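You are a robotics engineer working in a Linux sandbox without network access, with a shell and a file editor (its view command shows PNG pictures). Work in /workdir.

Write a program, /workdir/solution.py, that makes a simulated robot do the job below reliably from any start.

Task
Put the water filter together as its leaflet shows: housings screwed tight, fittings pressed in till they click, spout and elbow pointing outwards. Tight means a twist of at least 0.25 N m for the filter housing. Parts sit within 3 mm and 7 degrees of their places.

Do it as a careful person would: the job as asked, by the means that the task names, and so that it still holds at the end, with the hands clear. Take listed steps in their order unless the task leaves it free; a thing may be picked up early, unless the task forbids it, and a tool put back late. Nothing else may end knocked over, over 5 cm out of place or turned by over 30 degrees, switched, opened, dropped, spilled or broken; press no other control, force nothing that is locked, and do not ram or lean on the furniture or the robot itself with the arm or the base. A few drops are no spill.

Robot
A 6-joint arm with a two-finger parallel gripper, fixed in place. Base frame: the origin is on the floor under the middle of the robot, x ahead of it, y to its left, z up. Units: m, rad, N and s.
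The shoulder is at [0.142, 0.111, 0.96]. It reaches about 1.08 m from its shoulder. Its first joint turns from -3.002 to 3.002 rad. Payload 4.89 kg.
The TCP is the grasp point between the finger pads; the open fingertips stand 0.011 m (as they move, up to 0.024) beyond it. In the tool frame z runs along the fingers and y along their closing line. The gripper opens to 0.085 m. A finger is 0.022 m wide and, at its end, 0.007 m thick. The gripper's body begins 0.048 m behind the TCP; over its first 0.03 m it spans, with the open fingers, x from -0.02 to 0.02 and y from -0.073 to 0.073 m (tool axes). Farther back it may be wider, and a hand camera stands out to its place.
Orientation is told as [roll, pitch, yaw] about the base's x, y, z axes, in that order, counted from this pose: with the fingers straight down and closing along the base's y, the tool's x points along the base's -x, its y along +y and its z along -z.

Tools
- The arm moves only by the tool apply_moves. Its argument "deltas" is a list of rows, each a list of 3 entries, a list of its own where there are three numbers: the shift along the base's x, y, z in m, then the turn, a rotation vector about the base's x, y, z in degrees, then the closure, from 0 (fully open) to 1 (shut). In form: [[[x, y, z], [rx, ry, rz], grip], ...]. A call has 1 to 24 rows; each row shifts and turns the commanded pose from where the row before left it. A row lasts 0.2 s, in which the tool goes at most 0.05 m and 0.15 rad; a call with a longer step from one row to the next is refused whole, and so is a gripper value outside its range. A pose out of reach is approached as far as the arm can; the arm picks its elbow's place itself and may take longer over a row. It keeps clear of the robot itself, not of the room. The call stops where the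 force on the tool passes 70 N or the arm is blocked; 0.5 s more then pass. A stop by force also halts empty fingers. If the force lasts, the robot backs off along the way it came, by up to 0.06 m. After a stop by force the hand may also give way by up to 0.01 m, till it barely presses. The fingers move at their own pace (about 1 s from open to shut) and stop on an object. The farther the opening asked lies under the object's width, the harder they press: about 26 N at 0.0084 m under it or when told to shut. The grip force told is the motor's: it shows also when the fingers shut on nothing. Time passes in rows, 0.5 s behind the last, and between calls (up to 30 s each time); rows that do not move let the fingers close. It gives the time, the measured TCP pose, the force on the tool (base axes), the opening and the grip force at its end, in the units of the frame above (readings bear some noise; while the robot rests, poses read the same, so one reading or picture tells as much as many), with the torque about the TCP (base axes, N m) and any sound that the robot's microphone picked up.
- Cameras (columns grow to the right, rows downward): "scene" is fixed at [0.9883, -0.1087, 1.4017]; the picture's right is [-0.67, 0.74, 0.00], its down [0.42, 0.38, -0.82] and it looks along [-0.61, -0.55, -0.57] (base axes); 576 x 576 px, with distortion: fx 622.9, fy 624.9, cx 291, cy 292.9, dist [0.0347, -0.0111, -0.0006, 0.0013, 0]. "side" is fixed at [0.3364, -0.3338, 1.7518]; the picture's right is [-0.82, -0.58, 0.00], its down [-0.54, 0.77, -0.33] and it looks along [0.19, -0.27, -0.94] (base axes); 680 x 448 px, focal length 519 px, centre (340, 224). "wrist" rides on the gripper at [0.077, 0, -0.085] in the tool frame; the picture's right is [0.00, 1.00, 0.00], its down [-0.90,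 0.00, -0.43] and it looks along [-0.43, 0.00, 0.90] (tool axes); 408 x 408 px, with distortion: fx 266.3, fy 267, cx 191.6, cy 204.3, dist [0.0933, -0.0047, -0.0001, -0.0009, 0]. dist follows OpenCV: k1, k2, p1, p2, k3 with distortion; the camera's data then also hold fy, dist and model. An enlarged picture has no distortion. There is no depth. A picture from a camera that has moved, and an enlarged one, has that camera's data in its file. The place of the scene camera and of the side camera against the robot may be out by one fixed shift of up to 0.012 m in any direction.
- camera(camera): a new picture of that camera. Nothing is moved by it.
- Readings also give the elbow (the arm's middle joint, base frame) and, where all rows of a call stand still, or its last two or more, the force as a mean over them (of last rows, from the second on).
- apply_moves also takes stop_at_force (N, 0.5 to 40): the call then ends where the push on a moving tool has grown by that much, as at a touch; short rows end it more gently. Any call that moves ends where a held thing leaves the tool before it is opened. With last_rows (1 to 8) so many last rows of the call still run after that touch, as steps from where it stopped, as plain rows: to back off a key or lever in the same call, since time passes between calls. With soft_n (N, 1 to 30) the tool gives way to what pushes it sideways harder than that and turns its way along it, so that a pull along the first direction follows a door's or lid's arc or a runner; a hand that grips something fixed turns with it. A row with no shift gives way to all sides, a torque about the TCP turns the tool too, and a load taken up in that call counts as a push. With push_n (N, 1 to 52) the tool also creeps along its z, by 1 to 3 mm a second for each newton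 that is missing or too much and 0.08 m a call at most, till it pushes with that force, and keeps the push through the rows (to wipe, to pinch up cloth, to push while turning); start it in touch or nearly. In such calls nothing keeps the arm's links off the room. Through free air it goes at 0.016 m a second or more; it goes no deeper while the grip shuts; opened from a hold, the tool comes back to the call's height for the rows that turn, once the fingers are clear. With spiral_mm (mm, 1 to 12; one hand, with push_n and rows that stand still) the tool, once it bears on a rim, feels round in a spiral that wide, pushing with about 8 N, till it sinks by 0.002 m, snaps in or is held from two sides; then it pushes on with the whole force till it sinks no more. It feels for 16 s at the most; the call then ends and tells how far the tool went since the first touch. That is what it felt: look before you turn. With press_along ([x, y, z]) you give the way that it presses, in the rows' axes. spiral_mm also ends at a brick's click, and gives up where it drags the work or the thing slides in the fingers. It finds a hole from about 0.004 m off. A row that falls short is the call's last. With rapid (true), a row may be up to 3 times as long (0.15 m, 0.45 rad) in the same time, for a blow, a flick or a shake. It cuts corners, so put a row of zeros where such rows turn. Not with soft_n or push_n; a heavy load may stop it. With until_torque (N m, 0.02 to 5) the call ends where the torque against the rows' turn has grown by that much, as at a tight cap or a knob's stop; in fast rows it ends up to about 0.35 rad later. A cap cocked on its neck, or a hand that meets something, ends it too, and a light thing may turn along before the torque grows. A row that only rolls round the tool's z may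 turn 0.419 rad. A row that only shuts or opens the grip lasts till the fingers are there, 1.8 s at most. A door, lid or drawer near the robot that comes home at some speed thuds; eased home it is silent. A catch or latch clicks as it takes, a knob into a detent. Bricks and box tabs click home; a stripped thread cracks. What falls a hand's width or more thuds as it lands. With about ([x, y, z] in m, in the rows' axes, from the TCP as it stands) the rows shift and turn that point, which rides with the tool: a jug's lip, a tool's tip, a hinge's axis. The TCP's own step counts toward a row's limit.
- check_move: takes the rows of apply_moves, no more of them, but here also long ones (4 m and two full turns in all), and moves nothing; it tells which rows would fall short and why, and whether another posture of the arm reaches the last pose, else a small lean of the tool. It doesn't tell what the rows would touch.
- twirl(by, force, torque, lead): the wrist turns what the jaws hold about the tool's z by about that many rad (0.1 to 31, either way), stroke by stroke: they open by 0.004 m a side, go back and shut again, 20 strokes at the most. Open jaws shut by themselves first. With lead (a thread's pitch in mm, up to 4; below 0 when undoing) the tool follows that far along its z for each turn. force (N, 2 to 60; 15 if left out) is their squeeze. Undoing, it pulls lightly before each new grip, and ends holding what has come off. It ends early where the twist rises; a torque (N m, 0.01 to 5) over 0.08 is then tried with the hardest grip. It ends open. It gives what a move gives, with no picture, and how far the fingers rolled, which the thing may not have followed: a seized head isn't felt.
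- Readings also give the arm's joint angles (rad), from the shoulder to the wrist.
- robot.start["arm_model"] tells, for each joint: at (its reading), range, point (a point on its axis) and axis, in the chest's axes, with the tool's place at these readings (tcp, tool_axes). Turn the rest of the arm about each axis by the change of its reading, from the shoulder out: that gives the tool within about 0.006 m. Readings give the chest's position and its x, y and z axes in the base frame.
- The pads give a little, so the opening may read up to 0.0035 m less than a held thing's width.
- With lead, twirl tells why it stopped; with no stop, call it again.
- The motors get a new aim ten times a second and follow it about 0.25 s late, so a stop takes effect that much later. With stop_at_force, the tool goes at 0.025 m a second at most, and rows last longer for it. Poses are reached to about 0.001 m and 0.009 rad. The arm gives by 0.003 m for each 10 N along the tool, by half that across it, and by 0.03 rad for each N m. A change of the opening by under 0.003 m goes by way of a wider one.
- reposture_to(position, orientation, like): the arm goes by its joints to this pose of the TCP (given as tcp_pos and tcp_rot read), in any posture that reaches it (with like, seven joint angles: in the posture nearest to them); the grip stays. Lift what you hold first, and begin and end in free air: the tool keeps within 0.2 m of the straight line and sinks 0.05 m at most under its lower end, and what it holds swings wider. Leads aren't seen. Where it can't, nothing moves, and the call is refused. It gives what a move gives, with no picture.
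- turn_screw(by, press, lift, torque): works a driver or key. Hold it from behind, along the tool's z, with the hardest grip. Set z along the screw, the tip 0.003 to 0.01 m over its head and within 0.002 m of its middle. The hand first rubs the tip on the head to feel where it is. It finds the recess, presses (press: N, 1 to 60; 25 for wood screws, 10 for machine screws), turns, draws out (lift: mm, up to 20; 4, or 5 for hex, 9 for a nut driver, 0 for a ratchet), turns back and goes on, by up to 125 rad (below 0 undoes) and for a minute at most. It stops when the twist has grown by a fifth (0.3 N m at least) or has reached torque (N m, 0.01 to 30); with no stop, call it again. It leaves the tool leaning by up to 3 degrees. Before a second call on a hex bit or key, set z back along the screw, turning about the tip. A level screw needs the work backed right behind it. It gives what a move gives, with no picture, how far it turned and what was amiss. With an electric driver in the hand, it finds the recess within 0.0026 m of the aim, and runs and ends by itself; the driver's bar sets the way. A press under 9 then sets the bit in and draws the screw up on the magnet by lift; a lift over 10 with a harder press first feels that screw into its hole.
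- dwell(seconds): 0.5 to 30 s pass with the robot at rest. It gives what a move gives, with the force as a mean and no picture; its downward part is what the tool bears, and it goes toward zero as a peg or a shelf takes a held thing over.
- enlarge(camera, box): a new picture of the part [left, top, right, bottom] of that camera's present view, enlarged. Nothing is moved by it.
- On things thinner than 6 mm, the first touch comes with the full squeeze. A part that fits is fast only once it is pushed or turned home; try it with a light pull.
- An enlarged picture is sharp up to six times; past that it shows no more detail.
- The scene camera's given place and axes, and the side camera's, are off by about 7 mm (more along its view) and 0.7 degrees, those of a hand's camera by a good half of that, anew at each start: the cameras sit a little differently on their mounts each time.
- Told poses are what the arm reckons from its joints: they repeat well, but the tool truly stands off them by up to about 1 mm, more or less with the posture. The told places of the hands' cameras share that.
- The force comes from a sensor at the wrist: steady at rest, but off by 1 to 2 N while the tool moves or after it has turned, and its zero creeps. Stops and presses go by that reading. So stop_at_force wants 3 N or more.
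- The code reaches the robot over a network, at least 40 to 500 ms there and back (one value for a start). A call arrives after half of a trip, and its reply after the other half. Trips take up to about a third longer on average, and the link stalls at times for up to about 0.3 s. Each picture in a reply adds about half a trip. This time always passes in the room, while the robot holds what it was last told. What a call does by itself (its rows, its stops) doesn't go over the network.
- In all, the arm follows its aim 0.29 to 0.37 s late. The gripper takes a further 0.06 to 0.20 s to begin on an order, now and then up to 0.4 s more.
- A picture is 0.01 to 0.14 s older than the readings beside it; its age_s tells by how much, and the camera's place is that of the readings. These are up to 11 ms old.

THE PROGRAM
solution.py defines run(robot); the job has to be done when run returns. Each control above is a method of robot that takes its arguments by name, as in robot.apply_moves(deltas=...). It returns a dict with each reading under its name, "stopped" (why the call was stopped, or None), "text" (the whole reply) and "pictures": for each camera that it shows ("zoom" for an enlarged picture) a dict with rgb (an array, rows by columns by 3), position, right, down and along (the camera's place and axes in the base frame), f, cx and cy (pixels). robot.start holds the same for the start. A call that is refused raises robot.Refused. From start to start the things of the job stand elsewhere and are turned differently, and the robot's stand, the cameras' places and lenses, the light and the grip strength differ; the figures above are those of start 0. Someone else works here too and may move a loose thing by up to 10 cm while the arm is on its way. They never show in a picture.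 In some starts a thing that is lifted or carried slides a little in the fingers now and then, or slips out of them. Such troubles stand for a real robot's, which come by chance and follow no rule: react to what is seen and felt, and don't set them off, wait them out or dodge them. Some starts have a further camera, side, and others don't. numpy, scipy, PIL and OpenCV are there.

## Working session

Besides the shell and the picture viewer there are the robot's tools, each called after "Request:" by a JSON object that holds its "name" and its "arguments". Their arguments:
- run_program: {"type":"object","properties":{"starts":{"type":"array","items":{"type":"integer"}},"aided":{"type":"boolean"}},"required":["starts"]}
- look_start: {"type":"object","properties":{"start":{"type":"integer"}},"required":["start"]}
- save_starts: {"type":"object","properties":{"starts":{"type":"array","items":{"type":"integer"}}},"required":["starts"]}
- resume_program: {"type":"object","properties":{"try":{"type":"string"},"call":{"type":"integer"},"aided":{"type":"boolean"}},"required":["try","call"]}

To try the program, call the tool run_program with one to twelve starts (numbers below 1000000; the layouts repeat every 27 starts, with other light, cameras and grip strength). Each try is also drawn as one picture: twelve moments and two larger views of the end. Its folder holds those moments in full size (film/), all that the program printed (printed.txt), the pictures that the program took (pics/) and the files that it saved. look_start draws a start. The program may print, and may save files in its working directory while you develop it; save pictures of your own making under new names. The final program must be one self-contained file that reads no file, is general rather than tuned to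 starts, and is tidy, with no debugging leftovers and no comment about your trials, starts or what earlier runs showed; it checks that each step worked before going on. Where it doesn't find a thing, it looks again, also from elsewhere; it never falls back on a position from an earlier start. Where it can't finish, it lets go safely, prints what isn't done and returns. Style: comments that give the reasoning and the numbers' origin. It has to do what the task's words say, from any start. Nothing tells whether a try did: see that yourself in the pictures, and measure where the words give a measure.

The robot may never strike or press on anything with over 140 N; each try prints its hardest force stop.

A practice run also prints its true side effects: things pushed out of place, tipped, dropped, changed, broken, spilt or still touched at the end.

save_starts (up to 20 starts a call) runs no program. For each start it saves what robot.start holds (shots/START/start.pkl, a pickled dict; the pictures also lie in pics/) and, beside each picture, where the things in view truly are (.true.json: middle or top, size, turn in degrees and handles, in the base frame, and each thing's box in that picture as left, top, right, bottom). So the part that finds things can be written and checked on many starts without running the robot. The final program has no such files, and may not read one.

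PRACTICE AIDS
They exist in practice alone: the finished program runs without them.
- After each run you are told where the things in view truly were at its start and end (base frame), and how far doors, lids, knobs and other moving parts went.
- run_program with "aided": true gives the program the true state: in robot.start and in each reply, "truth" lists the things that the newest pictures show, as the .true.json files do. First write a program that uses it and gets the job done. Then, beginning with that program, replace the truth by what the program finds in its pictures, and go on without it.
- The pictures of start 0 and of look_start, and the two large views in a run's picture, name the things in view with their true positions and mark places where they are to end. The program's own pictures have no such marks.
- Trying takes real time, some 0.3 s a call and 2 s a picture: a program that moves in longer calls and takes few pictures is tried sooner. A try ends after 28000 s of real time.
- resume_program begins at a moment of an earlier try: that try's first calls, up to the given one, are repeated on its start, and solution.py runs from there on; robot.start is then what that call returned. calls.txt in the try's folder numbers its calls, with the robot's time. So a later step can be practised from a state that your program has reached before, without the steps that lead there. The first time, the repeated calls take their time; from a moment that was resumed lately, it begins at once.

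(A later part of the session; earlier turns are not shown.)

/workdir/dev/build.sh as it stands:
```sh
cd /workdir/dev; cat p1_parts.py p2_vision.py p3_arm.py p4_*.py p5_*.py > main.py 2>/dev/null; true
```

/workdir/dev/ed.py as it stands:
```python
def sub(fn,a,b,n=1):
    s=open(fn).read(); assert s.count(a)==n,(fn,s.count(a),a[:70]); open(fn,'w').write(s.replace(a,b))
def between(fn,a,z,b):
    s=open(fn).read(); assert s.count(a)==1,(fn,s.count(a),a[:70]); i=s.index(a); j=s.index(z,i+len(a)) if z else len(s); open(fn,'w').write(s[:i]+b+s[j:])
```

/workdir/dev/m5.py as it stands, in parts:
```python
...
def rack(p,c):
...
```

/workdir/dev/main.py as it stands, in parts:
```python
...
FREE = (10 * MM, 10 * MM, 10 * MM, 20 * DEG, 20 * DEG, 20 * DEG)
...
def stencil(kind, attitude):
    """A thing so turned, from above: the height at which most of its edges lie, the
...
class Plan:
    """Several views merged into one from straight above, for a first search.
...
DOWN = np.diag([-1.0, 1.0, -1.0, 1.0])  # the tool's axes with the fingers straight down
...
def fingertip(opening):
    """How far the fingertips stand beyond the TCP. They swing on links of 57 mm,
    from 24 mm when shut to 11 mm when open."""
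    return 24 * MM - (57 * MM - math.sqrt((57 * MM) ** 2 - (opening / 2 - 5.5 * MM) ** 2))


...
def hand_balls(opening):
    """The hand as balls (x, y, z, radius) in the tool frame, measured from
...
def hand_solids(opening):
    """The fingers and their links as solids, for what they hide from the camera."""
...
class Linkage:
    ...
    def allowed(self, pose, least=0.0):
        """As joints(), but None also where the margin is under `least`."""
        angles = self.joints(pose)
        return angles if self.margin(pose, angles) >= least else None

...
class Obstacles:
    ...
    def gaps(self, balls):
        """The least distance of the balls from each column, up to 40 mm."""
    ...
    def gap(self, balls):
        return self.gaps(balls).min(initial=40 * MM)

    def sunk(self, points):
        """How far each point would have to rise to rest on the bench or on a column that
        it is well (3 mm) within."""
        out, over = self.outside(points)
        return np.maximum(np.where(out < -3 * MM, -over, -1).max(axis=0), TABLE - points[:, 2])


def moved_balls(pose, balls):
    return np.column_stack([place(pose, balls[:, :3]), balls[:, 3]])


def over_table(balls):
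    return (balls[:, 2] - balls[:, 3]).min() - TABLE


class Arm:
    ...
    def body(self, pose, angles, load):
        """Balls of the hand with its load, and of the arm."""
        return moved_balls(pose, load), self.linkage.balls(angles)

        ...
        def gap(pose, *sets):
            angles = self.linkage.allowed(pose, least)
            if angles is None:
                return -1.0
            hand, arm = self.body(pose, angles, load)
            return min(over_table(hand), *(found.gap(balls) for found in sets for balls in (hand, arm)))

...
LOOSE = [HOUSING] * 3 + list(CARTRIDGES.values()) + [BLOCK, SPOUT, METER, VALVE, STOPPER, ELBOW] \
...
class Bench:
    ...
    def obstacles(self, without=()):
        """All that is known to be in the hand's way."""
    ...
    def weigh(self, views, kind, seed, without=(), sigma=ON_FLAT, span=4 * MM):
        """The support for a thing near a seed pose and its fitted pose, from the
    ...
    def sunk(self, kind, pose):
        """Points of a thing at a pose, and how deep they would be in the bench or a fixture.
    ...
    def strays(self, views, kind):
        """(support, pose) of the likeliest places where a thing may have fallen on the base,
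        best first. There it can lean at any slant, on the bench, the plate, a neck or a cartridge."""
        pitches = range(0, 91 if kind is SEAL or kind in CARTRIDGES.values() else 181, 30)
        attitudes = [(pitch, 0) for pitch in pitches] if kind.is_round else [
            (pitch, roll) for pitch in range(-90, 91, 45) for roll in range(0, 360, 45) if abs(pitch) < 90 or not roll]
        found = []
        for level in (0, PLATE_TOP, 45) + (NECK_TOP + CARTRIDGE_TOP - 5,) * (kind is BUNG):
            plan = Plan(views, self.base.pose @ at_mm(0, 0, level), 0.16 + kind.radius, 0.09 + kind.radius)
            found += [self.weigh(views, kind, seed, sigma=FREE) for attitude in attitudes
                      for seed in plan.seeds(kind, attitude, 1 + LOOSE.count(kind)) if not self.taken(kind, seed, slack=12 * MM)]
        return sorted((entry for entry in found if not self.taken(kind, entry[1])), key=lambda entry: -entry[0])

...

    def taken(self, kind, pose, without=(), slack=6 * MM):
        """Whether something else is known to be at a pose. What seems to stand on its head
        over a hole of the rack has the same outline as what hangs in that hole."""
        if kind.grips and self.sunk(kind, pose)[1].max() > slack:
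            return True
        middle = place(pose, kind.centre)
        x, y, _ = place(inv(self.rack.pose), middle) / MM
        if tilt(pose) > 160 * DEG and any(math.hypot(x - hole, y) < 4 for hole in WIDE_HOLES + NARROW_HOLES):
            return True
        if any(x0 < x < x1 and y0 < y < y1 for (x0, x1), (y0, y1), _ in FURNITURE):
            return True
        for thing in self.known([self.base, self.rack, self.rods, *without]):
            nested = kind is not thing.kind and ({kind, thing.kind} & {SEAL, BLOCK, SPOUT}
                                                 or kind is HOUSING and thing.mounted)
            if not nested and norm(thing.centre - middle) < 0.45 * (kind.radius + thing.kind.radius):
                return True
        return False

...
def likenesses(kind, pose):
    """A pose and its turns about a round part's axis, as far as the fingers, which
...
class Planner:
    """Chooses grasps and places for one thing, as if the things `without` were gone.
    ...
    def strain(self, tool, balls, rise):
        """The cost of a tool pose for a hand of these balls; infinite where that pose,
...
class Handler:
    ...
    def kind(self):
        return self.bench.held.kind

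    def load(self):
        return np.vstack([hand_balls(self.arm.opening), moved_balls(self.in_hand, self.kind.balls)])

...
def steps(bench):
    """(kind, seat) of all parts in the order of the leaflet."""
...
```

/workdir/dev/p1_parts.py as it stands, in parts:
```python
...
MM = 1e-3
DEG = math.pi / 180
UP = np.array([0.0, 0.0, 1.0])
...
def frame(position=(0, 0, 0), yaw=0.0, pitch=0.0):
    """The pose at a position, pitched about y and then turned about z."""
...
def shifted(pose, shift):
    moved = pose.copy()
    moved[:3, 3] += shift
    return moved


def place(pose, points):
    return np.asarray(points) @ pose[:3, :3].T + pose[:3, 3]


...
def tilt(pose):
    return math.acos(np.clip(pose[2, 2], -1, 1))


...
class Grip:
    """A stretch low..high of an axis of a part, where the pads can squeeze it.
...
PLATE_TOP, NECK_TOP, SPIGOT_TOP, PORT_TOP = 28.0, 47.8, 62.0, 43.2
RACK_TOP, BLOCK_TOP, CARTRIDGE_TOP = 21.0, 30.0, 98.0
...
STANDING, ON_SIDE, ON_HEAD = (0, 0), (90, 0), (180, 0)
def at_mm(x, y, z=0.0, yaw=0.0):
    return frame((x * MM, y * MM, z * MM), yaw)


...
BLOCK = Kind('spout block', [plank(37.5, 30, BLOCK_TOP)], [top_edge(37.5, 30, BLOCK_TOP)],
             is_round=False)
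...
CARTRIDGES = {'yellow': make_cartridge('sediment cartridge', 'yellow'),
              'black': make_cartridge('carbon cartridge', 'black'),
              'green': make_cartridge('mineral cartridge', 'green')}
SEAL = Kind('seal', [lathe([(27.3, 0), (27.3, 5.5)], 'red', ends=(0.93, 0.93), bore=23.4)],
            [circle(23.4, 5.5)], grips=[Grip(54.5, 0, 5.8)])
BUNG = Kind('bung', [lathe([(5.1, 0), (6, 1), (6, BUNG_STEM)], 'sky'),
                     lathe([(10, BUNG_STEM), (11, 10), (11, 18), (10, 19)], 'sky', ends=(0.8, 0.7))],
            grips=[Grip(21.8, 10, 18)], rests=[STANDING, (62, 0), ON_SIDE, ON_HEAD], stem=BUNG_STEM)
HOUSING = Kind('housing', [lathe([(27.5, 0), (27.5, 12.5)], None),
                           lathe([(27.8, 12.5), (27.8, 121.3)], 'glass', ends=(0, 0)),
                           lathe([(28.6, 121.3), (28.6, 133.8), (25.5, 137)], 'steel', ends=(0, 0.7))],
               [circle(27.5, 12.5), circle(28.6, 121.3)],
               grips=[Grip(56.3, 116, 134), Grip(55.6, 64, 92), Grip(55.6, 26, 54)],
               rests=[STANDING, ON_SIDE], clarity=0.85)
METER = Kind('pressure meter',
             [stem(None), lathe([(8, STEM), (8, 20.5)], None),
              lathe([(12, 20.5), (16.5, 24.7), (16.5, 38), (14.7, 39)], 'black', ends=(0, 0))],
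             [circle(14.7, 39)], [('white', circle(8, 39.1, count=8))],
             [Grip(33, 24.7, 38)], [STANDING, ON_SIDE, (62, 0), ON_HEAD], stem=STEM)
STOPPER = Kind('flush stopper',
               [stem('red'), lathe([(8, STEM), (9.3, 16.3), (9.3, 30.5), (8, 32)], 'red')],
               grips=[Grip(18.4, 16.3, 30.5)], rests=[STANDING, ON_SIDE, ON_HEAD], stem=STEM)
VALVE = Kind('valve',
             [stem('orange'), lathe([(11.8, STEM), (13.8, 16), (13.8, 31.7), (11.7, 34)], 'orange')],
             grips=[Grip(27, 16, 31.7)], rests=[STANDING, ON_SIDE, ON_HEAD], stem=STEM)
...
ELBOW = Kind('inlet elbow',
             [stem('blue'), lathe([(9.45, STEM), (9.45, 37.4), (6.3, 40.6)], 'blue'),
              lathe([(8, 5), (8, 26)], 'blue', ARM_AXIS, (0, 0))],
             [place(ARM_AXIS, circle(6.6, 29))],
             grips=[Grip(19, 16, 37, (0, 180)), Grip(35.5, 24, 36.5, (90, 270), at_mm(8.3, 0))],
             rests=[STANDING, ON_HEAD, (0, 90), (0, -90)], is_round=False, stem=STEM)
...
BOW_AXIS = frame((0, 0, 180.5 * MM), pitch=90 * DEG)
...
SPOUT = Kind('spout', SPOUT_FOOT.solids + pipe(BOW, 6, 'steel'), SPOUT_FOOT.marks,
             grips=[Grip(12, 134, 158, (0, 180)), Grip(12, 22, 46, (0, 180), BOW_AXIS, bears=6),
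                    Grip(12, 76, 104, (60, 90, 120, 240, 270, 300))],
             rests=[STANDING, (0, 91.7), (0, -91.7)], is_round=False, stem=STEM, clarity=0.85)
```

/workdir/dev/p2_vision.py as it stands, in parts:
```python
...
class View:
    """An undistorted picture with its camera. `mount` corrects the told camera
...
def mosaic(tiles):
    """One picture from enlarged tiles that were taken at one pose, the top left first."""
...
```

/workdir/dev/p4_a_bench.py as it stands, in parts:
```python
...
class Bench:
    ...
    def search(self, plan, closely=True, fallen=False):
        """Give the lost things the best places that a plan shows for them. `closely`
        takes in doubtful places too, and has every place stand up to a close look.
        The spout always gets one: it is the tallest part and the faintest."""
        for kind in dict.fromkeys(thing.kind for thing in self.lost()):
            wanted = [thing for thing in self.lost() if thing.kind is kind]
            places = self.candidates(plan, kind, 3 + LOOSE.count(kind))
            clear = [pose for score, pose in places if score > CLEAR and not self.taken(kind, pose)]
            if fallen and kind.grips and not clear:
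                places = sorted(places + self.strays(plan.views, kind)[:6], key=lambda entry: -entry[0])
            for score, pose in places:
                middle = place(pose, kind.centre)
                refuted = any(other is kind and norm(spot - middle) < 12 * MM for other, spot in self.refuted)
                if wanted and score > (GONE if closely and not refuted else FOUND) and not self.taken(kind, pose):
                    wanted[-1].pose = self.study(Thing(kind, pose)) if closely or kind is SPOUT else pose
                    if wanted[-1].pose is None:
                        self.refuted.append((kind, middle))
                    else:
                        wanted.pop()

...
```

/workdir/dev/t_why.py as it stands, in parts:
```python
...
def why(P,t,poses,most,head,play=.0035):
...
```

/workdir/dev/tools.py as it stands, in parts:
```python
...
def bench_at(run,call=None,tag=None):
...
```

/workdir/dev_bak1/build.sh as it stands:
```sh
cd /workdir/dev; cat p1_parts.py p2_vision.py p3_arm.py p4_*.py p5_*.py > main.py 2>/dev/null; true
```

```bash
cd /workdir/dev; export OMP_NUM_THREADS=1; sh build.sh; cat t_why.py; D=spout timeout 500 python t_plan.py 0 11 2>&1 | cut -c1-400; grep -n "Grip(12" ../dev_bak1/p1_parts.py; grep -h "take spout" ../runs/02[45]_start*/log.txt | cut -c1-130
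```

```text
from t_plan import *
def why(P,t,poses,most,head,play=.0035):
    kind=t.kind; b=P.bench; ob=P.obstacles; L=least_lean(kind,poses,most); res={}
    fam={}
    for h,l in zip(holds(kind),L):
        if np.isfinite(l): fam.setdefault(h.family,[]).append(h)
    for f,hs in fam.items():
        h=min(hs,key=lambda h:h.cost); c=res.setdefault(f[:3],Counter())
        for p in poses:
            tool=p@h.tool; a=P.arm.linkage.allowed(tool)
            if a is None: c['reach']+=1; continue
            if P.arm.linkage.allowed(shifted(tool,head*UP)) is None: c['head']+=1; continue
            hand,arm=P.arm.body(tool,a,sweep(h.grip.width,play))
            if over_table(hand)<FLOOR_GAP-1e-4: c['table']+=1; continue
            if over_table(arm)<0: c['armtable']+=1; continue
            hand[:,2]+=SIDE_GAP-FLOOR_GAP+1e-4
            g1,g2=ob.gaps(hand),ob.gaps(arm); g=np.minimum(g1,g2); i=np.argmin(g)
            if g[i]<SIDE_GAP: c[('arm-' if g2[i]<g1[i] else '')+(ob.owners[i].kind.name.split()[-1] if ob.owners[i] else 'furn')]+=1; continue
            c['OK' if passes(kind,p,h,play,0) else 'itself']+=1
    out={}
    for f,c in res.items(): out.setdefault((f[:2],'OK' if 'OK' in c else '/'.join(sorted(c))),[]).append(f[2])
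    return '; '.join('%d,%d %s %s'%(*k[0],k[1],sorted(v) if len(v)<3 else '%d..%d'%(min(v),max(v))) for k,v in sorted(out.items()))
if __name__=='__main__':
    b=bench_at(sys.argv[1],int(sys.argv[2])); kind,seat=list(steps(b))[sum(t.mounted for t in b.things)]
    for t in b.loose():
        if t.kind is kind:
            P=Planner(b,t); print('dist %.3f'%norm((t.centre-P.arm.linkage.shoulder)[:2]),'tilt %.1f'%(tilt(t.pose)/DEG),'rack',np.round(place(inv(b.rack.pose),t.centre)*1e3,1))
            print(' pick',why(P,t,likenesses(kind,t.pose),62*DEG,.03))
    print(' put',why(P,t,seat.poses(kind),78*DEG,seat.stations[0]))
spou:  pick 0,0 reach -60..30; 0,180 reach -60..60; 1,0 reach -150..-90; 1,180 head/reach [30]; 1,180 reach 38..53; 2,60 arm-housing [-60, -53]; 2,60 arm-housing/itself [-45]; 2,60 head/itself/reach [-30]; 2,60 itself [-38]; 2,60 reach -22..60; 2,90 arm-housing -60..-45; 2,90 itself -38..-22; 2,90 reach -15..60; 2,120 arm-housing -60..-45; 2,120 arm-housing/itself [-38]; 2,120 head/reach [-15]; 2,
 put 0,0 OK -60..8; 0,0 reach -90..30; 0,180 OK [60]; 0,180 reach -90..90; 1,0 OK -150..-105; 1,0 head/reach [-90]; 1,0 reach -180..180; 1,180 reach -180..180; 2,60 head/itself [-15]; 2,60 housing 15..53; 2,60 housing/itself [0, 8]; 2,60 itself [-8]; 2,60 reach -90..90; 2,90 head/itself [-8]; 2,90 housing 30..75; 2,90 housing/itself 8..22; 2,90 itself [0]; 2,90 reach -90..90; 2,120 reach -90..90; 
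0 20s bung:2.1(30,38)_>5.2(13,75) spou:FAIL elbo:0.7(15,15)[4s]_>2.5(30,60)>2.1(22,22)
seal:UNDER   pick 0,0 arm-housing/armtable/cartridge/reach [60]; 0,0 arm-housing/base/cartridge/furn/reach/spout [-45, -38]; 0,0 arm-housing/cartridge/furn/reach/spout [45]; 0,0 arm-housing/cartridge/reach/spout [53]; 0,0 arm-housing/furn/reach/spout [38]; 0,0 cartridge/furn/reach/spout [-30]; 0,0 reach -8..8; 0,0 reach/spout -22..30; 0,0 reach/table [-60, -53] 
 put 0,0 OK -60..60; 0,0 arm-housing/armtable/reach [75]; 0,0 reach [90]; 0,0 reach/table [-90, -75]
valv:  pick 0,0 arm-furn/armtable/furn/reach [-120]; 0,0 arm-furn/furn/reach -135..135; 0,0 arm-furn/furn/reach/table [128]; 0,0 furn/reach -180..180; 0,0 reach/table [120] 
 put 0,0 OK -60..60; 0,0 arm-furn/housing/reach/table [90]; 0,0 armtable/housing/reach [75]; 0,0 housing/reach [8, 15]; 0,0 reach/table [-90, -75]; 1,0 arm-furn/housing/reach/table [90]; 1,0 armtable/housing/reach [75]; 1,0 reach/table [-90, -75]
spou:  pick 0,0 reach -60..30; 0,180 reach -60..60; 1,0 reach -150..-90; 1,180 reach 30..53; 2,60 arm-housing [-60, -53]; 2,60 head/itself/reach [-30]; 2,60 itself [-45, -38]; 2,60 reach -22..60; 2,90 arm-housing -60..-45; 2,90 itself -38..-22; 2,90 reach -15..60; 2,120 arm-housing [-60, -53]; 2,120 arm-housing/housing [-45]; 2,120 head/reach [-15]; 2,120 housing [-38]; 2,120 housing/itself [-30, 
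 put 0,0 OK -60..30; 0,0 reach [-90, -75]; 0,180 OK -45..60; 0,180 itself [-60, -53]; 0,180 reach -90..90; 1,0 OK -150..-90; 1,0 reach -180..180; 1,180 OK 15..53; 1,180 reach -180..180; 2,60 housing 15..75; 2,60 housing/itself [0, 8]; 2,60 itself -60..-8; 2,60 reach -90..90; 2,90 armtable [-90]; 2,90 housing [30, 53]; 2,90 housing/itself 8..22; 2,90 itself -75..0; 2,90 reach 60..90; 2,120 arm-furn
11 20s seal:UNDER FAIL valv:FAIL spou:FAIL elbo:0.6(0,0)[4s]_>2.5(30,60)>1.4(15,15)
296:             grips=[Grip(12, 134, 158, (0, 20, 160, 180, 200, 340)),
297:                    Grip(12, 22, 46, (0, 20, 40, 140, 160, 180, 200, 220, 320, 340), BOW_AXIS, bears=6)],
 461 1252 take spout cost 1.5 1,20,-75,0 lean 26,25 play 0.006 -> ('rack', '[52.0 0.0 6.8]')
 481 1302 take spout cost 0.4 0,0,0,0 lean 7,0 play 0.015 -> ('filter base', '[110.0 -40.0 29.0]')
 115  217 take spout cost 1.8 1,20,-75,0 lean 26,25 play 0.015 -> ('spout block', '[0.0 0.0 15.8]')
 139  268 take spout cost 1.4 0,180,-38,0 lean 40,38 play 0.006 -> ('spout block', '[0.0 0.0 15.8]')
 638 1494 take spout cost 1.4 0,180,-38,0 lean 40,38 play 0.006 -> ('filter base', '[110.0 -40.0 29.0]')
 531 1230 take spout cost 1.8 1,180,53,0 lean 39,37 play 0.006 -> ('spout block', '[0.0 0.0 15.8]')
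 568 1307 take spout cost 1.3 0,180,-38,0 lean 41,38 play 0.006 -> ('filter base', '[110.0 -40.0 29.0]')
 112  224 take spout cost 1.2 0,160,-22,0 lean 24,22 play 0.015 -> ('spout block', '[0.0 0.0 15.8]')
 143  304 take spout cost 0.7 0,0,22,0 lean 24,22 play 0.006 -> ('spout block', '[0.0 0.0 15.8]')
 237  501 take spout cost 1.3 0,180,-38,0 lean 40,38 play 0.006 -> ('spout block', '[0.0 0.0 15.8]')
 610 1553 take spout cost 0.7 0,0,22,0 lean 23,22 play 0.006 -> ('filter base', '[110.0 -40.0 29.0]')
 495 1166 take spout cost 0.2 0,0,0,0 lean 2,0 play 0.006 -> ('filter base', '[110.0 -40.0 29.0]')
 539 1255 take spout cost 3.9 2,270,75,0 lean 17,75 play 0.006 -> ('spout block', '[0.0 0.0 15.8]')
 563 1317 take spout cost 0.6 0,0,-22,0 lean 20,22 play 0.006 -> ('filter base', '[110.0 -40.0 29.0]')
 436 1190 take spout cost 0.1 0,0,0,0 lean 2,0 play 0.006 -> ('filter base', '[110.0 -40.0 29.0]')
 482 1306 take spout cost 0.3 0,20,0,-7 lean 2,0 play 0.006 -> ('filter base', '[110.0 -40.0 29.0]')
 435 1146 take spout cost 2.1 1,200,60,0 lean 37,36 play 0.015 -> ('spout block', '[0.0 0.0 15.8]')
 457 1204 take spout cost 1.3 0,180,-38,0 lean 41,38 play 0.006 -> ('filter base', '[110.0 -40.0 29.0]')
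 527 1113 take spout cost 1.8 1,180,53,0 lean 39,37 play 0.006 -> ('spout block', '[0.0 0.0 15.8]')
 554 1166 take spout cost 1.3 0,180,-38,0 lean 41,38 play 0.006 -> ('filter base', '[110.0 -40.0 29.0]')
 471 1035 take spout cost 1.3 0,180,-38,0 lean 40,38 play 0.006 -> ('filter base', '[110.0 -40.0 29.0]')
 116  231 take spout cost 1.8 1,180,53,0 lean 39,37 play 0.006 -> ('spout block', '[0.0 0.0 15.8]')
 485 1054 take spout cost 2.1 1,200,60,0 lean 37,36 play 0.015 -> ('spout block', '[0.0 0.0 15.8]')
 525 1128 take spout cost 1.3 0,180,-38,0 lean 40,38 play 0.006 -> ('filter base', '[110.0 -40.0 29.0]')
 462 1083 take spout cost 1.6 1,200,90,4 lean 21,20 play 0.006 -> ('rack', '[104.0 0.0 6.8]')
 589 1301 take spout cost 3.8 2,270,-75,0 lean 17,75 play 0.006 -> ('spout block', '[0.0 0.0 15.8]')
 613 1362 take spout cost 1.6 0,0,22,7 lean 24,22 play 0.006 -> ('filter base', '[110.0 -40.0 29.0]')
 435 1160 take spout cost 1.3 0,180,-38,0 lean 40,38 play 0.006 -> ('filter base', '[110.0 -40.0 29.0]')
```

```bash
cd /workdir/dev; export OMP_NUM_THREADS=1; cat > /tmp/e.py <<'E'
from ed import *
sub('p1_parts.py',"""                    Grip(12, 76, 104, (60, 90, 120, 240, 270, 300))],""","""                    Grip(12, 76, 104, (60, 90, 120, 240, 270, 300)),
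                    Grip(12, 26, 48, (20, 40, 140, 160, 200, 220, 320, 340), BOW_AXIS, bears=6)],""")
sub('p4_a_bench.py',"""        pitches = range(0, 91 if kind is SEAL or kind in CARTRIDGES.values() else 181, 30)
        attitudes = [(pitch, 0) for pitch in pitches] if kind.is_round else [
            (pitch, roll) for pitch in range(-90, 91, 45) for roll in range(0, 360, 45) if abs(pitch) < 90 or not roll]
        found = []
        for level in (0, PLATE_TOP, 45) + (NECK_TOP + CARTRIDGE_TOP - 5,) * (kind is BUNG):
            plan = Plan(views, self.base.pose @ at_mm(0, 0, level), 0.16 + kind.radius, 0.09 + kind.radius)
            found += [self.weigh(views, kind, seed, sigma=FREE) for attitude in attitudes
                      for seed in plan.seeds(kind, attitude, 1 + LOOSE.count(kind)) if not self.taken(kind, seed, slack=12 * MM)]
""","""        if kind.is_round:
            attitudes = [(pitch, 0) for pitch in range(0, 181 if ON_HEAD in kind.attitudes else 91, 30)]
        else:
            attitudes = [ON_SIDE, (-90, 0), *itertools.product((-45, 0, 45), range(0, 360, 45))]
        found = []
        for level in (0, PLATE_TOP, 45) + (NECK_TOP + CARTRIDGE_TOP - 5,) * (kind is BUNG):
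            plan = Plan(views, self.base.pose @ at_mm(0, 0, level), 0.16 + kind.radius, 0.09 + kind.radius)
            seeds = [seed for attitude in attitudes for seed in plan.seeds(kind, attitude, 1 + LOOSE.count(kind))]
            found += [self.weigh(views, kind, seed, sigma=FREE) for seed in seeds
                      if not self.taken(kind, seed, slack=12 * MM)]
""")
E
python /tmp/e.py; sh build.sh; python - <<'E'
from main import *
for k in [HOUSING,CARTRIDGES['black'],SEAL,BUNG,METER,STOPPER,VALVE,ELBOW,SPOUT]:
    att=[(p,0) for p in range(0,181 if ON_HEAD in k.attitudes else 91,30)] if k.is_round else [ON_SIDE, (-90, 0), *itertools.product((-45, 0, 45), range(0, 360, 45))]
    print(k.name,[(a,len(stencil(k,a)[1]),len(stencil(k,a)[3])) for a in att if len(stencil(k,a)[1])<25 or not stencil(k,a)[3]])
E
timeout 500 python t_plan.py 0 11 2>&1 | cut -c1-400
```

```text
housing []
carbon cartridge []
seal []
bung []
pressure meter []
flush stopper []
valve []
inlet elbow []
spout [((-45, 0), 15, 1), ((-45, 45), 20, 1), ((-45, 315), 19, 1), ((0, 135), 14, 1), ((0, 180), 3, 1), ((0, 225), 13, 1), ((45, 135), 23, 1), ((45, 180), 14, 1), ((45, 225), 23, 1)]
0 19s bung:2.1(30,38)_>5.2(13,75) spou:FAIL elbo:0.7(15,15)_>2.5(30,60)>2.1(22,22)
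11 16s seal:UNDER FAIL valv:FAIL spou:FAIL elbo:0.6(0,0)_>2.5(30,60)>1.4(15,15)Traceback (most recent call last):
  File "/tmp/e.py", line 1, in <module>
    from ed import *
ModuleNotFoundError: No module named 'ed'
```

```bash
cd /workdir/dev; export OMP_NUM_THREADS=1; PYTHONPATH=. python /tmp/e.py; python - <<'E'
from ed import *
sub('p4_a_bench.py',"if fallen and kind.grips and not clear:","if fallen and kind not in (BLOCK, SPOUT) and not clear:")
E
sh build.sh; timeout 500 python t_plan.py 0 11 2>&1 | cut -c1-400; cat > x.py <<'E'
from t_why import *
b=bench_at('025_start14',672); t=[t for t in b.things if t.kind is SPOUT][0]; seat=list(steps(b))[15][1]
print('centre',t.centre,'rack',place(inv(b.rack.pose),t.centre),'dist',norm((t.centre-b.arm.linkage.shoulder)[:2]),t.heights)
print('foot',t.pose[:3,3],'tip',place(t.pose,(.0705,0,.139)),'block',b.block.centre)
P=Planner(b,t)
print(why(P,t,likenesses(SPOUT,t.pose),62*DEG,.03)[:1500])
pose=t.pose; points=place(pose,SPOUT.points); spots=[]
for solid in SPOUT.solids:
    own = place(pose, solid.points)
    crest = own[own[:, 2] > own[:, 2].max() - 0.5 * MM]
    s=[spot for spot in (crest.mean(axis=0), *crest[::len(crest) // 4 + 1]) if points[norm((points - spot)[:, :2], axis=1) < 14 * MM, 2].max(initial=0) < spot[2] + 3 * MM]
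    for spot in s:
        tips = [frame(spot, yaw * DEG, pitch * DEG) @ DOWN @ frame(-fingertip(0) * UP) for pitch in (0, 20, -20, 40, -40) for yaw in range(0, 360, 30)]
        print(np.round(spot,3),'%.3f'%norm((spot-b.arm.linkage.shoulder)[:2]),sum(b.arm.linkage.allowed(x) is not None for x in tips),sum(P.strain(x,hand_balls(0),.03)<1e9 for x in tips))
E
python x.py
```

```text
0 20s bung:2.1(30,38)_>5.2(13,75) spou:2.0(21,20)>0.1(0,0) elbo:0.7(15,15)_>2.5(30,60)>2.1(22,22)
11 16s seal:UNDER FAIL valv:FAIL spou:2.7(37,36)>1.3(38,38) elbo:0.6(0,0)_>2.5(30,60)>1.4(15,15)
centre [ 0.55106701 -0.84193141  0.76483481] rack [-0.10495923  0.3520291   0.02483481] dist 0.9747634076538687 (np.float64(0.7401717242200124), np.float64(0.7915285666548001))
foot [ 0.64699061 -0.8266128   0.78479501] tip [ 0.49409327 -0.83185007  0.75502549] block [ 0.65540928 -0.82475188  0.755     ]
2,60 reach -150..-53; 2,90 reach -150..-45; 2,120 arm-housing -120..-75; 2,120 furn/table [-60]; 2,120 reach -150..-53; 2,240 reach 53..150; 2,270 reach 53..150; 2,300 arm-housing 75..120; 2,300 furn/table [60]; 2,300 reach 53..150
[ 0.645 -0.828  0.789] 1.014 5 0
[ 0.646 -0.829  0.789] 1.015 5 0
[ 0.645 -0.828  0.789] 1.014 5 0
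[ 0.644 -0.826  0.789] 1.012 5 0
[ 0.633 -0.834  0.791] 1.012 5 0
[ 0.634 -0.836  0.791] 1.014 5 0
[ 0.633 -0.834  0.792] 1.012 5 0
[ 0.632 -0.833  0.791] 1.010 5 0
[ 0.513 -0.902  0.757] 1.009 6 0
[ 0.513 -0.903  0.757] 1.011 6 0
[ 0.513 -0.901  0.757] 1.009 6 0
[ 0.495 -0.9    0.754] 1.000 8 0
[ 0.494 -0.902  0.754] 1.002 8 0
[ 0.495 -0.9    0.754] 1.000 8 0
[ 0.497 -0.898  0.753] 0.999 8 0
[ 0.476 -0.881  0.752] 0.974 16 0
[ 0.481 -0.894  0.752] 0.988 14 0
[ 0.484 -0.892  0.752] 0.988 14 0
[ 0.469 -0.868  0.752] 0.960 18 0
[ 0.467 -0.854  0.753] 0.946 20 0
[ 0.465 -0.854  0.753] 0.945 20 0
[ 0.467 -0.854  0.754] 0.946 20 0
[ 0.475 -0.842  0.756] 0.939 20 0
[ 0.473 -0.841  0.756] 0.937 20 0
[ 0.475 -0.843  0.756] 0.939 20 0
[ 0.493 -0.832  0.761] 0.938 20 0
[ 0.492 -0.83   0.76 ] 0.936 20 0
[ 0.493 -0.832  0.761] 0.938 20 0
[ 0.494 -0.834  0.76 ] 0.941 20 0
```

```bash
cd /workdir/dev; export OMP_NUM_THREADS=1; cat > x.py <<'E'
from t_why import *
b=bench_at('025_start14',672); t=[t for t in b.things if t.kind is SPOUT][0]; seat=list(steps(b))[15][1]
P=Planner(b,t); ob=P.obstacles
for spot in ([0.493,-0.832,0.761],[0.467,-0.854,0.753]):
  for pitch in (0, 20, -20, 40, -40):
    for yaw in range(0, 360, 30):
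        tool=frame(spot, yaw * DEG, pitch * DEG) @ DOWN @ frame(-fingertip(0) * UP)
        a=b.arm.linkage.allowed(tool)
        if a is None: continue
        hand,arm=P.arm.body(tool,a,hand_balls(0)); g1,g2=ob.gaps(hand),ob.gaps(arm); g=np.minimum(g1,g2); i=np.argmin(g)
        print(pitch,yaw,b.arm.linkage.allowed(shifted(tool,.03*UP)) is not None,'%.3f %.3f'%(over_table(hand),g[i]),'arm' if g2[i]<g1[i] else 'hand',ob.owners[i] and ob.owners[i].kind.name,end=' | ')
  print()
print(b.base.centre,b.base.pose[:2,0])
E
python x.py; ls ../runs/025_start14/ ../runs/025_start14/film | head -40
```

```text
20 60 True 0.017 -0.035 hand housing | 20 90 True 0.017 -0.036 hand housing | 20 120 True 0.017 -0.045 hand housing | 20 150 True 0.017 -0.045 hand housing | 20 180 True 0.017 -0.035 hand housing | -20 0 True 0.017 -0.035 hand housing | -20 240 True 0.017 -0.035 hand housing | -20 270 True 0.017 -0.036 hand housing | -20 300 True 0.017 -0.045 hand housing | -20 330 True 0.017 -0.045 hand housing | 40 60 True 0.014 -0.037 arm housing | 40 90 True 0.014 -0.060 arm housing | 40 120 True 0.014 -0.054 arm housing | 40 150 True 0.014 -0.034 hand housing | 40 180 True 0.014 -0.028 hand housing | -40 0 True 0.014 -0.028 hand housing | -40 240 True 0.014 -0.037 arm housing | -40 270 True 0.014 -0.060 arm housing | -40 300 True 0.014 -0.054 arm housing | -40 330 True 0.014 -0.034 hand housing | 
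20 60 True 0.009 -0.030 hand housing | 20 90 True 0.009 -0.053 hand housing | 20 120 True 0.009 -0.043 hand housing | 20 150 True 0.009 -0.031 hand housing | 20 180 True 0.009 -0.016 hand housing | -20 0 True 0.009 -0.016 hand housing | -20 240 True 0.009 -0.030 hand housing | -20 270 True 0.009 -0.053 hand housing | -20 300 True 0.009 -0.043 hand housing | -20 330 True 0.009 -0.031 hand housing | 40 60 True 0.006 -0.045 arm housing | 40 90 True 0.006 -0.069 arm housing | 40 120 True 0.006 -0.037 hand housing | 40 150 True 0.006 -0.028 hand housing | 40 180 True 0.006 -0.007 hand None | -40 0 True 0.006 -0.007 hand None | -40 240 True 0.006 -0.045 arm housing | -40 270 True 0.006 -0.069 arm housing | -40 300 True 0.006 -0.037 hand housing | -40 330 True 0.006 -0.028 hand housing | 
[ 0.40863666 -0.70790359  0.771     ] [ 0.27148658 -0.96244222]
../runs/025_start14/:
calls.txt
film
film.png
log.txt
pics
printed.txt
replies.pkl
solution.py
states.pkl

../runs/025_start14/film:
00_0s.png
01_39s.png
02_109s.png
03_158s.png
04_228s.png
05_319s.png
06_442s.png
07_615s.png
08_893s.png
09_1074s.png
10_1286s.png
11_1487s.png
```

```bash
cd /workdir/dev; grep -n "take spout" ../runs/025_start14/log.txt; awk '$1>=455 && $1<=500' ../runs/025_start14/log.txt | cut -c1-170
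```

```text
44: 116  231 take spout cost 1.8 1,180,53,0 lean 39,37 play 0.006 -> ('spout block', '[0.0 0.0 15.8]')
 457  921 study housing True best 0.94 moved[0.4 -0.4 0.0]err[0.8 -0.9 -0.5] tilt 0/0
 457  921 take housing cost 0.0 0,0,0,0 lean 0,0 play 0.006 -> ('filter base', '[0.0 27.0 41.0]')
 465  935   hover [-0.3 0.2] open 56.0/56.3 settle [-0.5 0.1 -0.0] [0.5 -0.2 -0.1] score 0.79 err[0.0 -0.6 -0.5] tilt 1/0
 468  940   watch best 0.79 slid [0.0 0.0 0.0] [-0.0 -0.0 0.0] open 56.0 err[0.1 -0.3 -1.2] tilt 0/0
 469  940   sight [0.1 -0.1]
 473  951   watch best 0.72 slid [0.0 0.0 0.0] [-0.0 -0.0 -0.0] open 56.0 err[0.0 -0.4 -0.1] tilt 0/1
 474  951   sight [-0.3 -0.5]
 476  956   press 4 left [-0.3 0.4 -0.3] F [-0.2 -0.2 -2.6] []
 477 1020   twirl 12.392 7 the twist at the wrist rose to the torque asked for z -4.4 
 483 1030   base best 0.77 [-0.1 0.2] -0.1 err[0.1 -0.3 -0.0] tilt 0/0
 485 1034   sight [0.2 -0.2]
 485 1034   inspect ok best 0.80 err[0.1 0.0 -0.5] tilt 0/0
 485 1034 MOUNT housing True real 968
 489 1043 study housing True best 0.95 moved[0.2 0.1 -0.0]err[0.4 -0.4 -0.5] tilt 0/0
 489 1043 take housing cost 0.2 0,0,-8,0 lean 8,8 play 0.006 -> ('filter base', '[88.0 27.0 41.0]')
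 497 1058   hover [-0.4 -0.4] open 56.0/56.3 settle [-0.4 0.2 0.0] [0.6 0.0 0.6] score 0.74 err[-0.4 -0.6 -0.5] tilt 1/0
 500 1064   watch best 0.78 slid [0.0 0.0 0.0] [-0.0 -0.0 0.0] open 56.0 err[0.0 -0.4 -0.6] tilt 0/1
```

```bash
cd /workdir/dev; awk '$1>=112 && $1<=175' ../runs/025_start14/log.txt | cut -c1-170
```

```text
 116  231 study spout True best 0.83 moved[0.1 0.2 -0.2]
 116  231 take spout cost 1.8 1,180,53,0 lean 39,37 play 0.006 -> ('spout block', '[0.0 0.0 15.8]')
 124  251   hover [0.3 -0.9] open 12.2/12.0 settle [1.9 -0.3 -0.0] [-0.1 0.0 0.5] score 0.73 
 127  257   watch best 0.65 slid [0.0 0.0 0.0] [0.0 0.0 -0.0] open 12.2 
 128  257   sight [0.0 -0.2]
 130  262   press 6 left [-0.9 -0.1 12.8] F [-0.2 0.1 0.0] []
 132  264   watch best 0.64 slid [0.0 0.0 0.0] [0.0 0.0 -0.0] open 12.2 
 133  264   sight [-0.0 0.2]
 135  270   press 6 left [-0.3 -0.2 13.1] F [0.2 -0.7 0.1] []
 137  271   watch best 0.64 slid [-0.0 0.0 0.0] [0.0 0.0 0.0] open 12.2 
 138  271   sight [-0.1 -0.1]
 140  277   press 6 left [-0.7 -0.4 12.9] F [-0.1 0.3 0.2] []
 142  278   watch best 0.66 slid [1.3 -1.5 -0.3] [-1.0 -0.8 -0.3] open 12.2 
 143  278   sight [0.1 0.0]
 145  284   press 6 left [-0.2 -0.7 13.3] F [0.2 -0.2 0.5] []
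 147  285   watch best 0.67 slid [-0.0 0.0 0.0] [-0.0 0.0 -0.0] open 12.2 
 148  285   sight [-0.1 -0.0]
 150  291   press 6 left [-1.2 -0.6 13.3] F [0.1 -0.6 1.0] []
 152  292   watch best 0.68 slid [0.0 0.0 0.0] [-0.0 0.0 -0.0] open 12.2 
 153  292   sight [0.1 -0.3]
 155  298   press 6 left [-0.6 0.0 13.4] F [0.4 -0.4 1.0] []
 157  300   watch best 0.68 slid [0.0 0.0 0.0] [-0.0 0.0 0.0] open 12.2 
 158  300   sight [0.0 -0.1]
 160  305   press 6 left [-0.5 -0.3 13.3] F [0.0 -0.1 0.9] []
 162  307   watch best 0.68 slid [0.0 0.0 0.0] [-0.0 0.0 -0.0] open 12.2 
 163  307   sight [-0.0 -0.2]
 165  312   press 6 left [-0.9 0.0 13.2] F [-0.3 0.2 0.7] []
 167  314   watch best 0.70 slid [1.2 -1.1 -0.2] [-0.8 -0.8 0.0] open 12.2 
 168  314   sight [-0.1 -0.2]
 170  319   press 6 left [-0.5 -0.1 13.7] F [0.0 -0.4 0.8] []
 172  320   watch best 0.68 slid [0.0 0.0 0.0] [-0.0 -0.0 0.0] open 12.2 
 173  320   sight [-0.1 -0.3]
 175  326   press 6 left [-0.3 0.2 13.8] F [0.1 -0.4 0.6] []
```

```bash
cd /workdir/dev; export OMP_NUM_THREADS=1; cat > x.py <<'E'
from t_why import *
run='025_start12'; L=load(f'/workdir/runs/{run}/replies.pkl'); SS=load(f'/workdir/runs/{run}/states.pkl')
def mos(S):
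    v=View(mosaic([L[S['n']-k][2]['pictures']['zoom'] for k in (3,2,1,0)]),S['mount'],S['gains']); v.hand=[(s,S['pose']) for s in hand_solids(S['opening'])]; return v
b=bench_at(run,81)
for lo,hi in ((76,86),):
    V=[mos(S) for S in SS if S['tag']=='picture' and lo<=S['n']<=hi]; t0=time.time(); r=b.strays(V,SEAL)
    print(len(V),'%.0fs'%(time.time()-t0),[(round(s,2),np.round(place(p,SEAL.centre),3).tolist(),round(tilt(p)/DEG)) for s,p in r[:5]])
    for k in (BUNG,STOPPER,VALVE,METER,ELBOW,HOUSING,CARTRIDGES['yellow'],CARTRIDGES['black']):
        t0=time.time(); r=b.strays(V,k); print('  ',k.name,'%.0fs'%(time.time()-t0),[(round(s,2),np.round(place(inv(b.base.pose)@p,k.centre)*1e3).tolist(),round(tilt(p)/DEG)) for s,p in r[:3]])
E
python x.py
```

```text
2 2s [(np.float64(0.8), [0.58, 0.527, 0.784], 32), (np.float64(0.47), [0.578, 0.527, 0.794], 32), (np.float64(0.28), [0.581, 0.524, 0.79], 16), (np.float64(0.25), [0.576, 0.533, 0.786], 9), (np.float64(0.13), [0.574, 0.536, 0.796], 26)]
   bung 3s [(np.float64(0.63), [-177.0, 17.0, 30.0], 166), (np.float64(0.61), [-177.0, 16.0, 31.0], 165), (np.float64(0.57), [-178.0, 17.0, 25.0], 156)]
   flush stopper 1s [(np.float64(0.59), [-2.0, -39.0, 45.0], 6), (np.float64(0.51), [-6.0, -40.0, 57.0], 1), (np.float64(0.5), [-3.0, -40.0, 60.0], 175)]
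   valve 2s [(np.float64(0.48), [-45.0, -100.0, 53.0], 148), (np.float64(0.4), [-45.0, -94.0, 61.0], 170), (np.float64(0.37), [-46.0, -102.0, 46.0], 56)]
   pressure meter 2s [(np.float64(0.48), [76.0, -88.0, 26.0], 101), (np.float64(0.43), [98.0, -29.0, 58.0], 91), (np.float64(0.35), [67.0, -85.0, 48.0], 98)]
   inlet elbow 10s [(np.float64(0.38), [-168.0, -101.0, 39.0], 170), (np.float64(0.3), [-162.0, -100.0, 39.0], 138), (np.float64(0.27), [-146.0, -98.0, 63.0], 94)]
   housing 6s [(np.float64(0.25), [-72.0, -88.0, 54.0], 88), (np.float64(0.21), [-23.0, -47.0, 118.0], 29), (np.float64(0.2), [-67.0, -80.0, 86.0], 61)]
   sediment cartridge 3s [(np.float64(0.1), [-75.0, 11.0, 75.0], 30), (np.float64(0.08), [-177.0, -66.0, 92.0], 33), (np.float64(0.07), [-209.0, -49.0, 79.0], 2)]
   carbon cartridge 3s [(np.float64(0.38), [26.0, -105.0, 19.0], 87), (np.float64(0.3), [32.0, 121.0, 71.0], 30), (np.float64(0.29), [41.0, 119.0, 56.0], 30)]
```

```bash
cd /workdir/dev; export OMP_NUM_THREADS=1; python - <<'E'
from ed import *
import re
between('p4_a_bench.py','    def taken(self','        middle = place(pose, kind.centre)\n        x, y, _ = place(inv(self.rack.pose)','''    def ruled_out(self, kind, pose, without=(), slack=6 * MM):
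        """Whether a pose is sunk in a fixture, afloat in the air, or taken by something else.
        What seems to stand on its head over a hole of the rack has the same outline as
        what hangs in that hole."""
        balls = moved_balls(pose, kind.balls)
        if kind.grips and (self.sunk(kind, pose)[1].max() > slack
                           or over_table(balls) > slack and self.obstacles(without).gap(balls) > slack):
            return True
''')
s=open('p4_a_bench.py').read().replace('self.taken(','self.ruled_out('); open('p4_a_bench.py','w').write(s)
E
grep -n "taken(" *.py | grep -v main.py; sh build.sh; python x.py; cat t_study.py | head -30
```

```text
2 2s [(np.float64(0.8), [0.58, 0.527, 0.784], 32), (np.float64(0.47), [0.578, 0.527, 0.794], 32), (np.float64(0.28), [0.581, 0.524, 0.79], 16), (np.float64(0.25), [0.576, 0.533, 0.786], 9), (np.float64(0.13), [0.574, 0.536, 0.796], 26)]
   bung 2s [(np.float64(0.57), [-178.0, 17.0, 25.0], 156), (np.float64(0.45), [-152.0, 98.0, 22.0], 145), (np.float64(0.38), [-151.0, 94.0, 23.0], 77)]
   flush stopper 1s [(np.float64(0.59), [-2.0, -39.0, 45.0], 6), (np.float64(0.51), [-6.0, -40.0, 57.0], 1), (np.float64(0.5), [-3.0, -40.0, 60.0], 175)]
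   valve 2s [(np.float64(0.48), [-45.0, -100.0, 53.0], 148), (np.float64(0.37), [-46.0, -102.0, 46.0], 56), (np.float64(0.36), [-41.0, -103.0, 38.0], 35)]
   pressure meter 2s [(np.float64(0.48), [76.0, -88.0, 26.0], 101), (np.float64(0.43), [98.0, -29.0, 58.0], 91), (np.float64(0.35), [67.0, -85.0, 48.0], 98)]
   inlet elbow 8s [(np.float64(0.38), [-168.0, -101.0, 39.0], 170), (np.float64(0.3), [-162.0, -100.0, 39.0], 138), (np.float64(0.27), [-160.0, -100.0, 40.0], 87)]
   housing 6s [(np.float64(0.25), [-72.0, -88.0, 54.0], 88), (np.float64(0.21), [-23.0, -47.0, 118.0], 29), (np.float64(0.2), [-67.0, -80.0, 86.0], 61)]
   sediment cartridge 3s [(np.float64(0.1), [-75.0, 11.0, 75.0], 30), (np.float64(0.07), [-209.0, -49.0, 79.0], 2), (np.float64(0.07), [-101.0, -7.0, 79.0], 30)]
   carbon cartridge 3s [(np.float64(0.38), [26.0, -105.0, 19.0], 87), (np.float64(0.29), [41.0, 119.0, 56.0], 30), (np.float64(0.28), [19.0, 113.0, 46.0], 2)]
"""t_study.py run call1 call2 kindname : offline study on two recorded views"""
from tools import *
run=sys.argv[1]; calls=[int(c) for c in sys.argv[2:4]]; b=bench_at(run,calls[0]); V=[view_at(run,c) for c in calls]
it=iter(V); b.look=lambda *a,**k:next(it)
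mid=V[0].on_level(V[0].size/2,TABLE+.01); t=min((t for t in b.known() if sys.argv[4] in t.kind.name),key=lambda t:norm(t.centre-mid))
t0=time.time(); p=b.study(t); print(time.time()-t0,None if p is None else (tilt(p)/DEG,place(p,t.kind.centre),support(V,t.kind,p)),[x for x in V[0].truth or [] if norm(x['centre']-t.centre)<.03])
if p is not None: sheet([draw(v,[(t.kind,p)]) for v in V],2)
```

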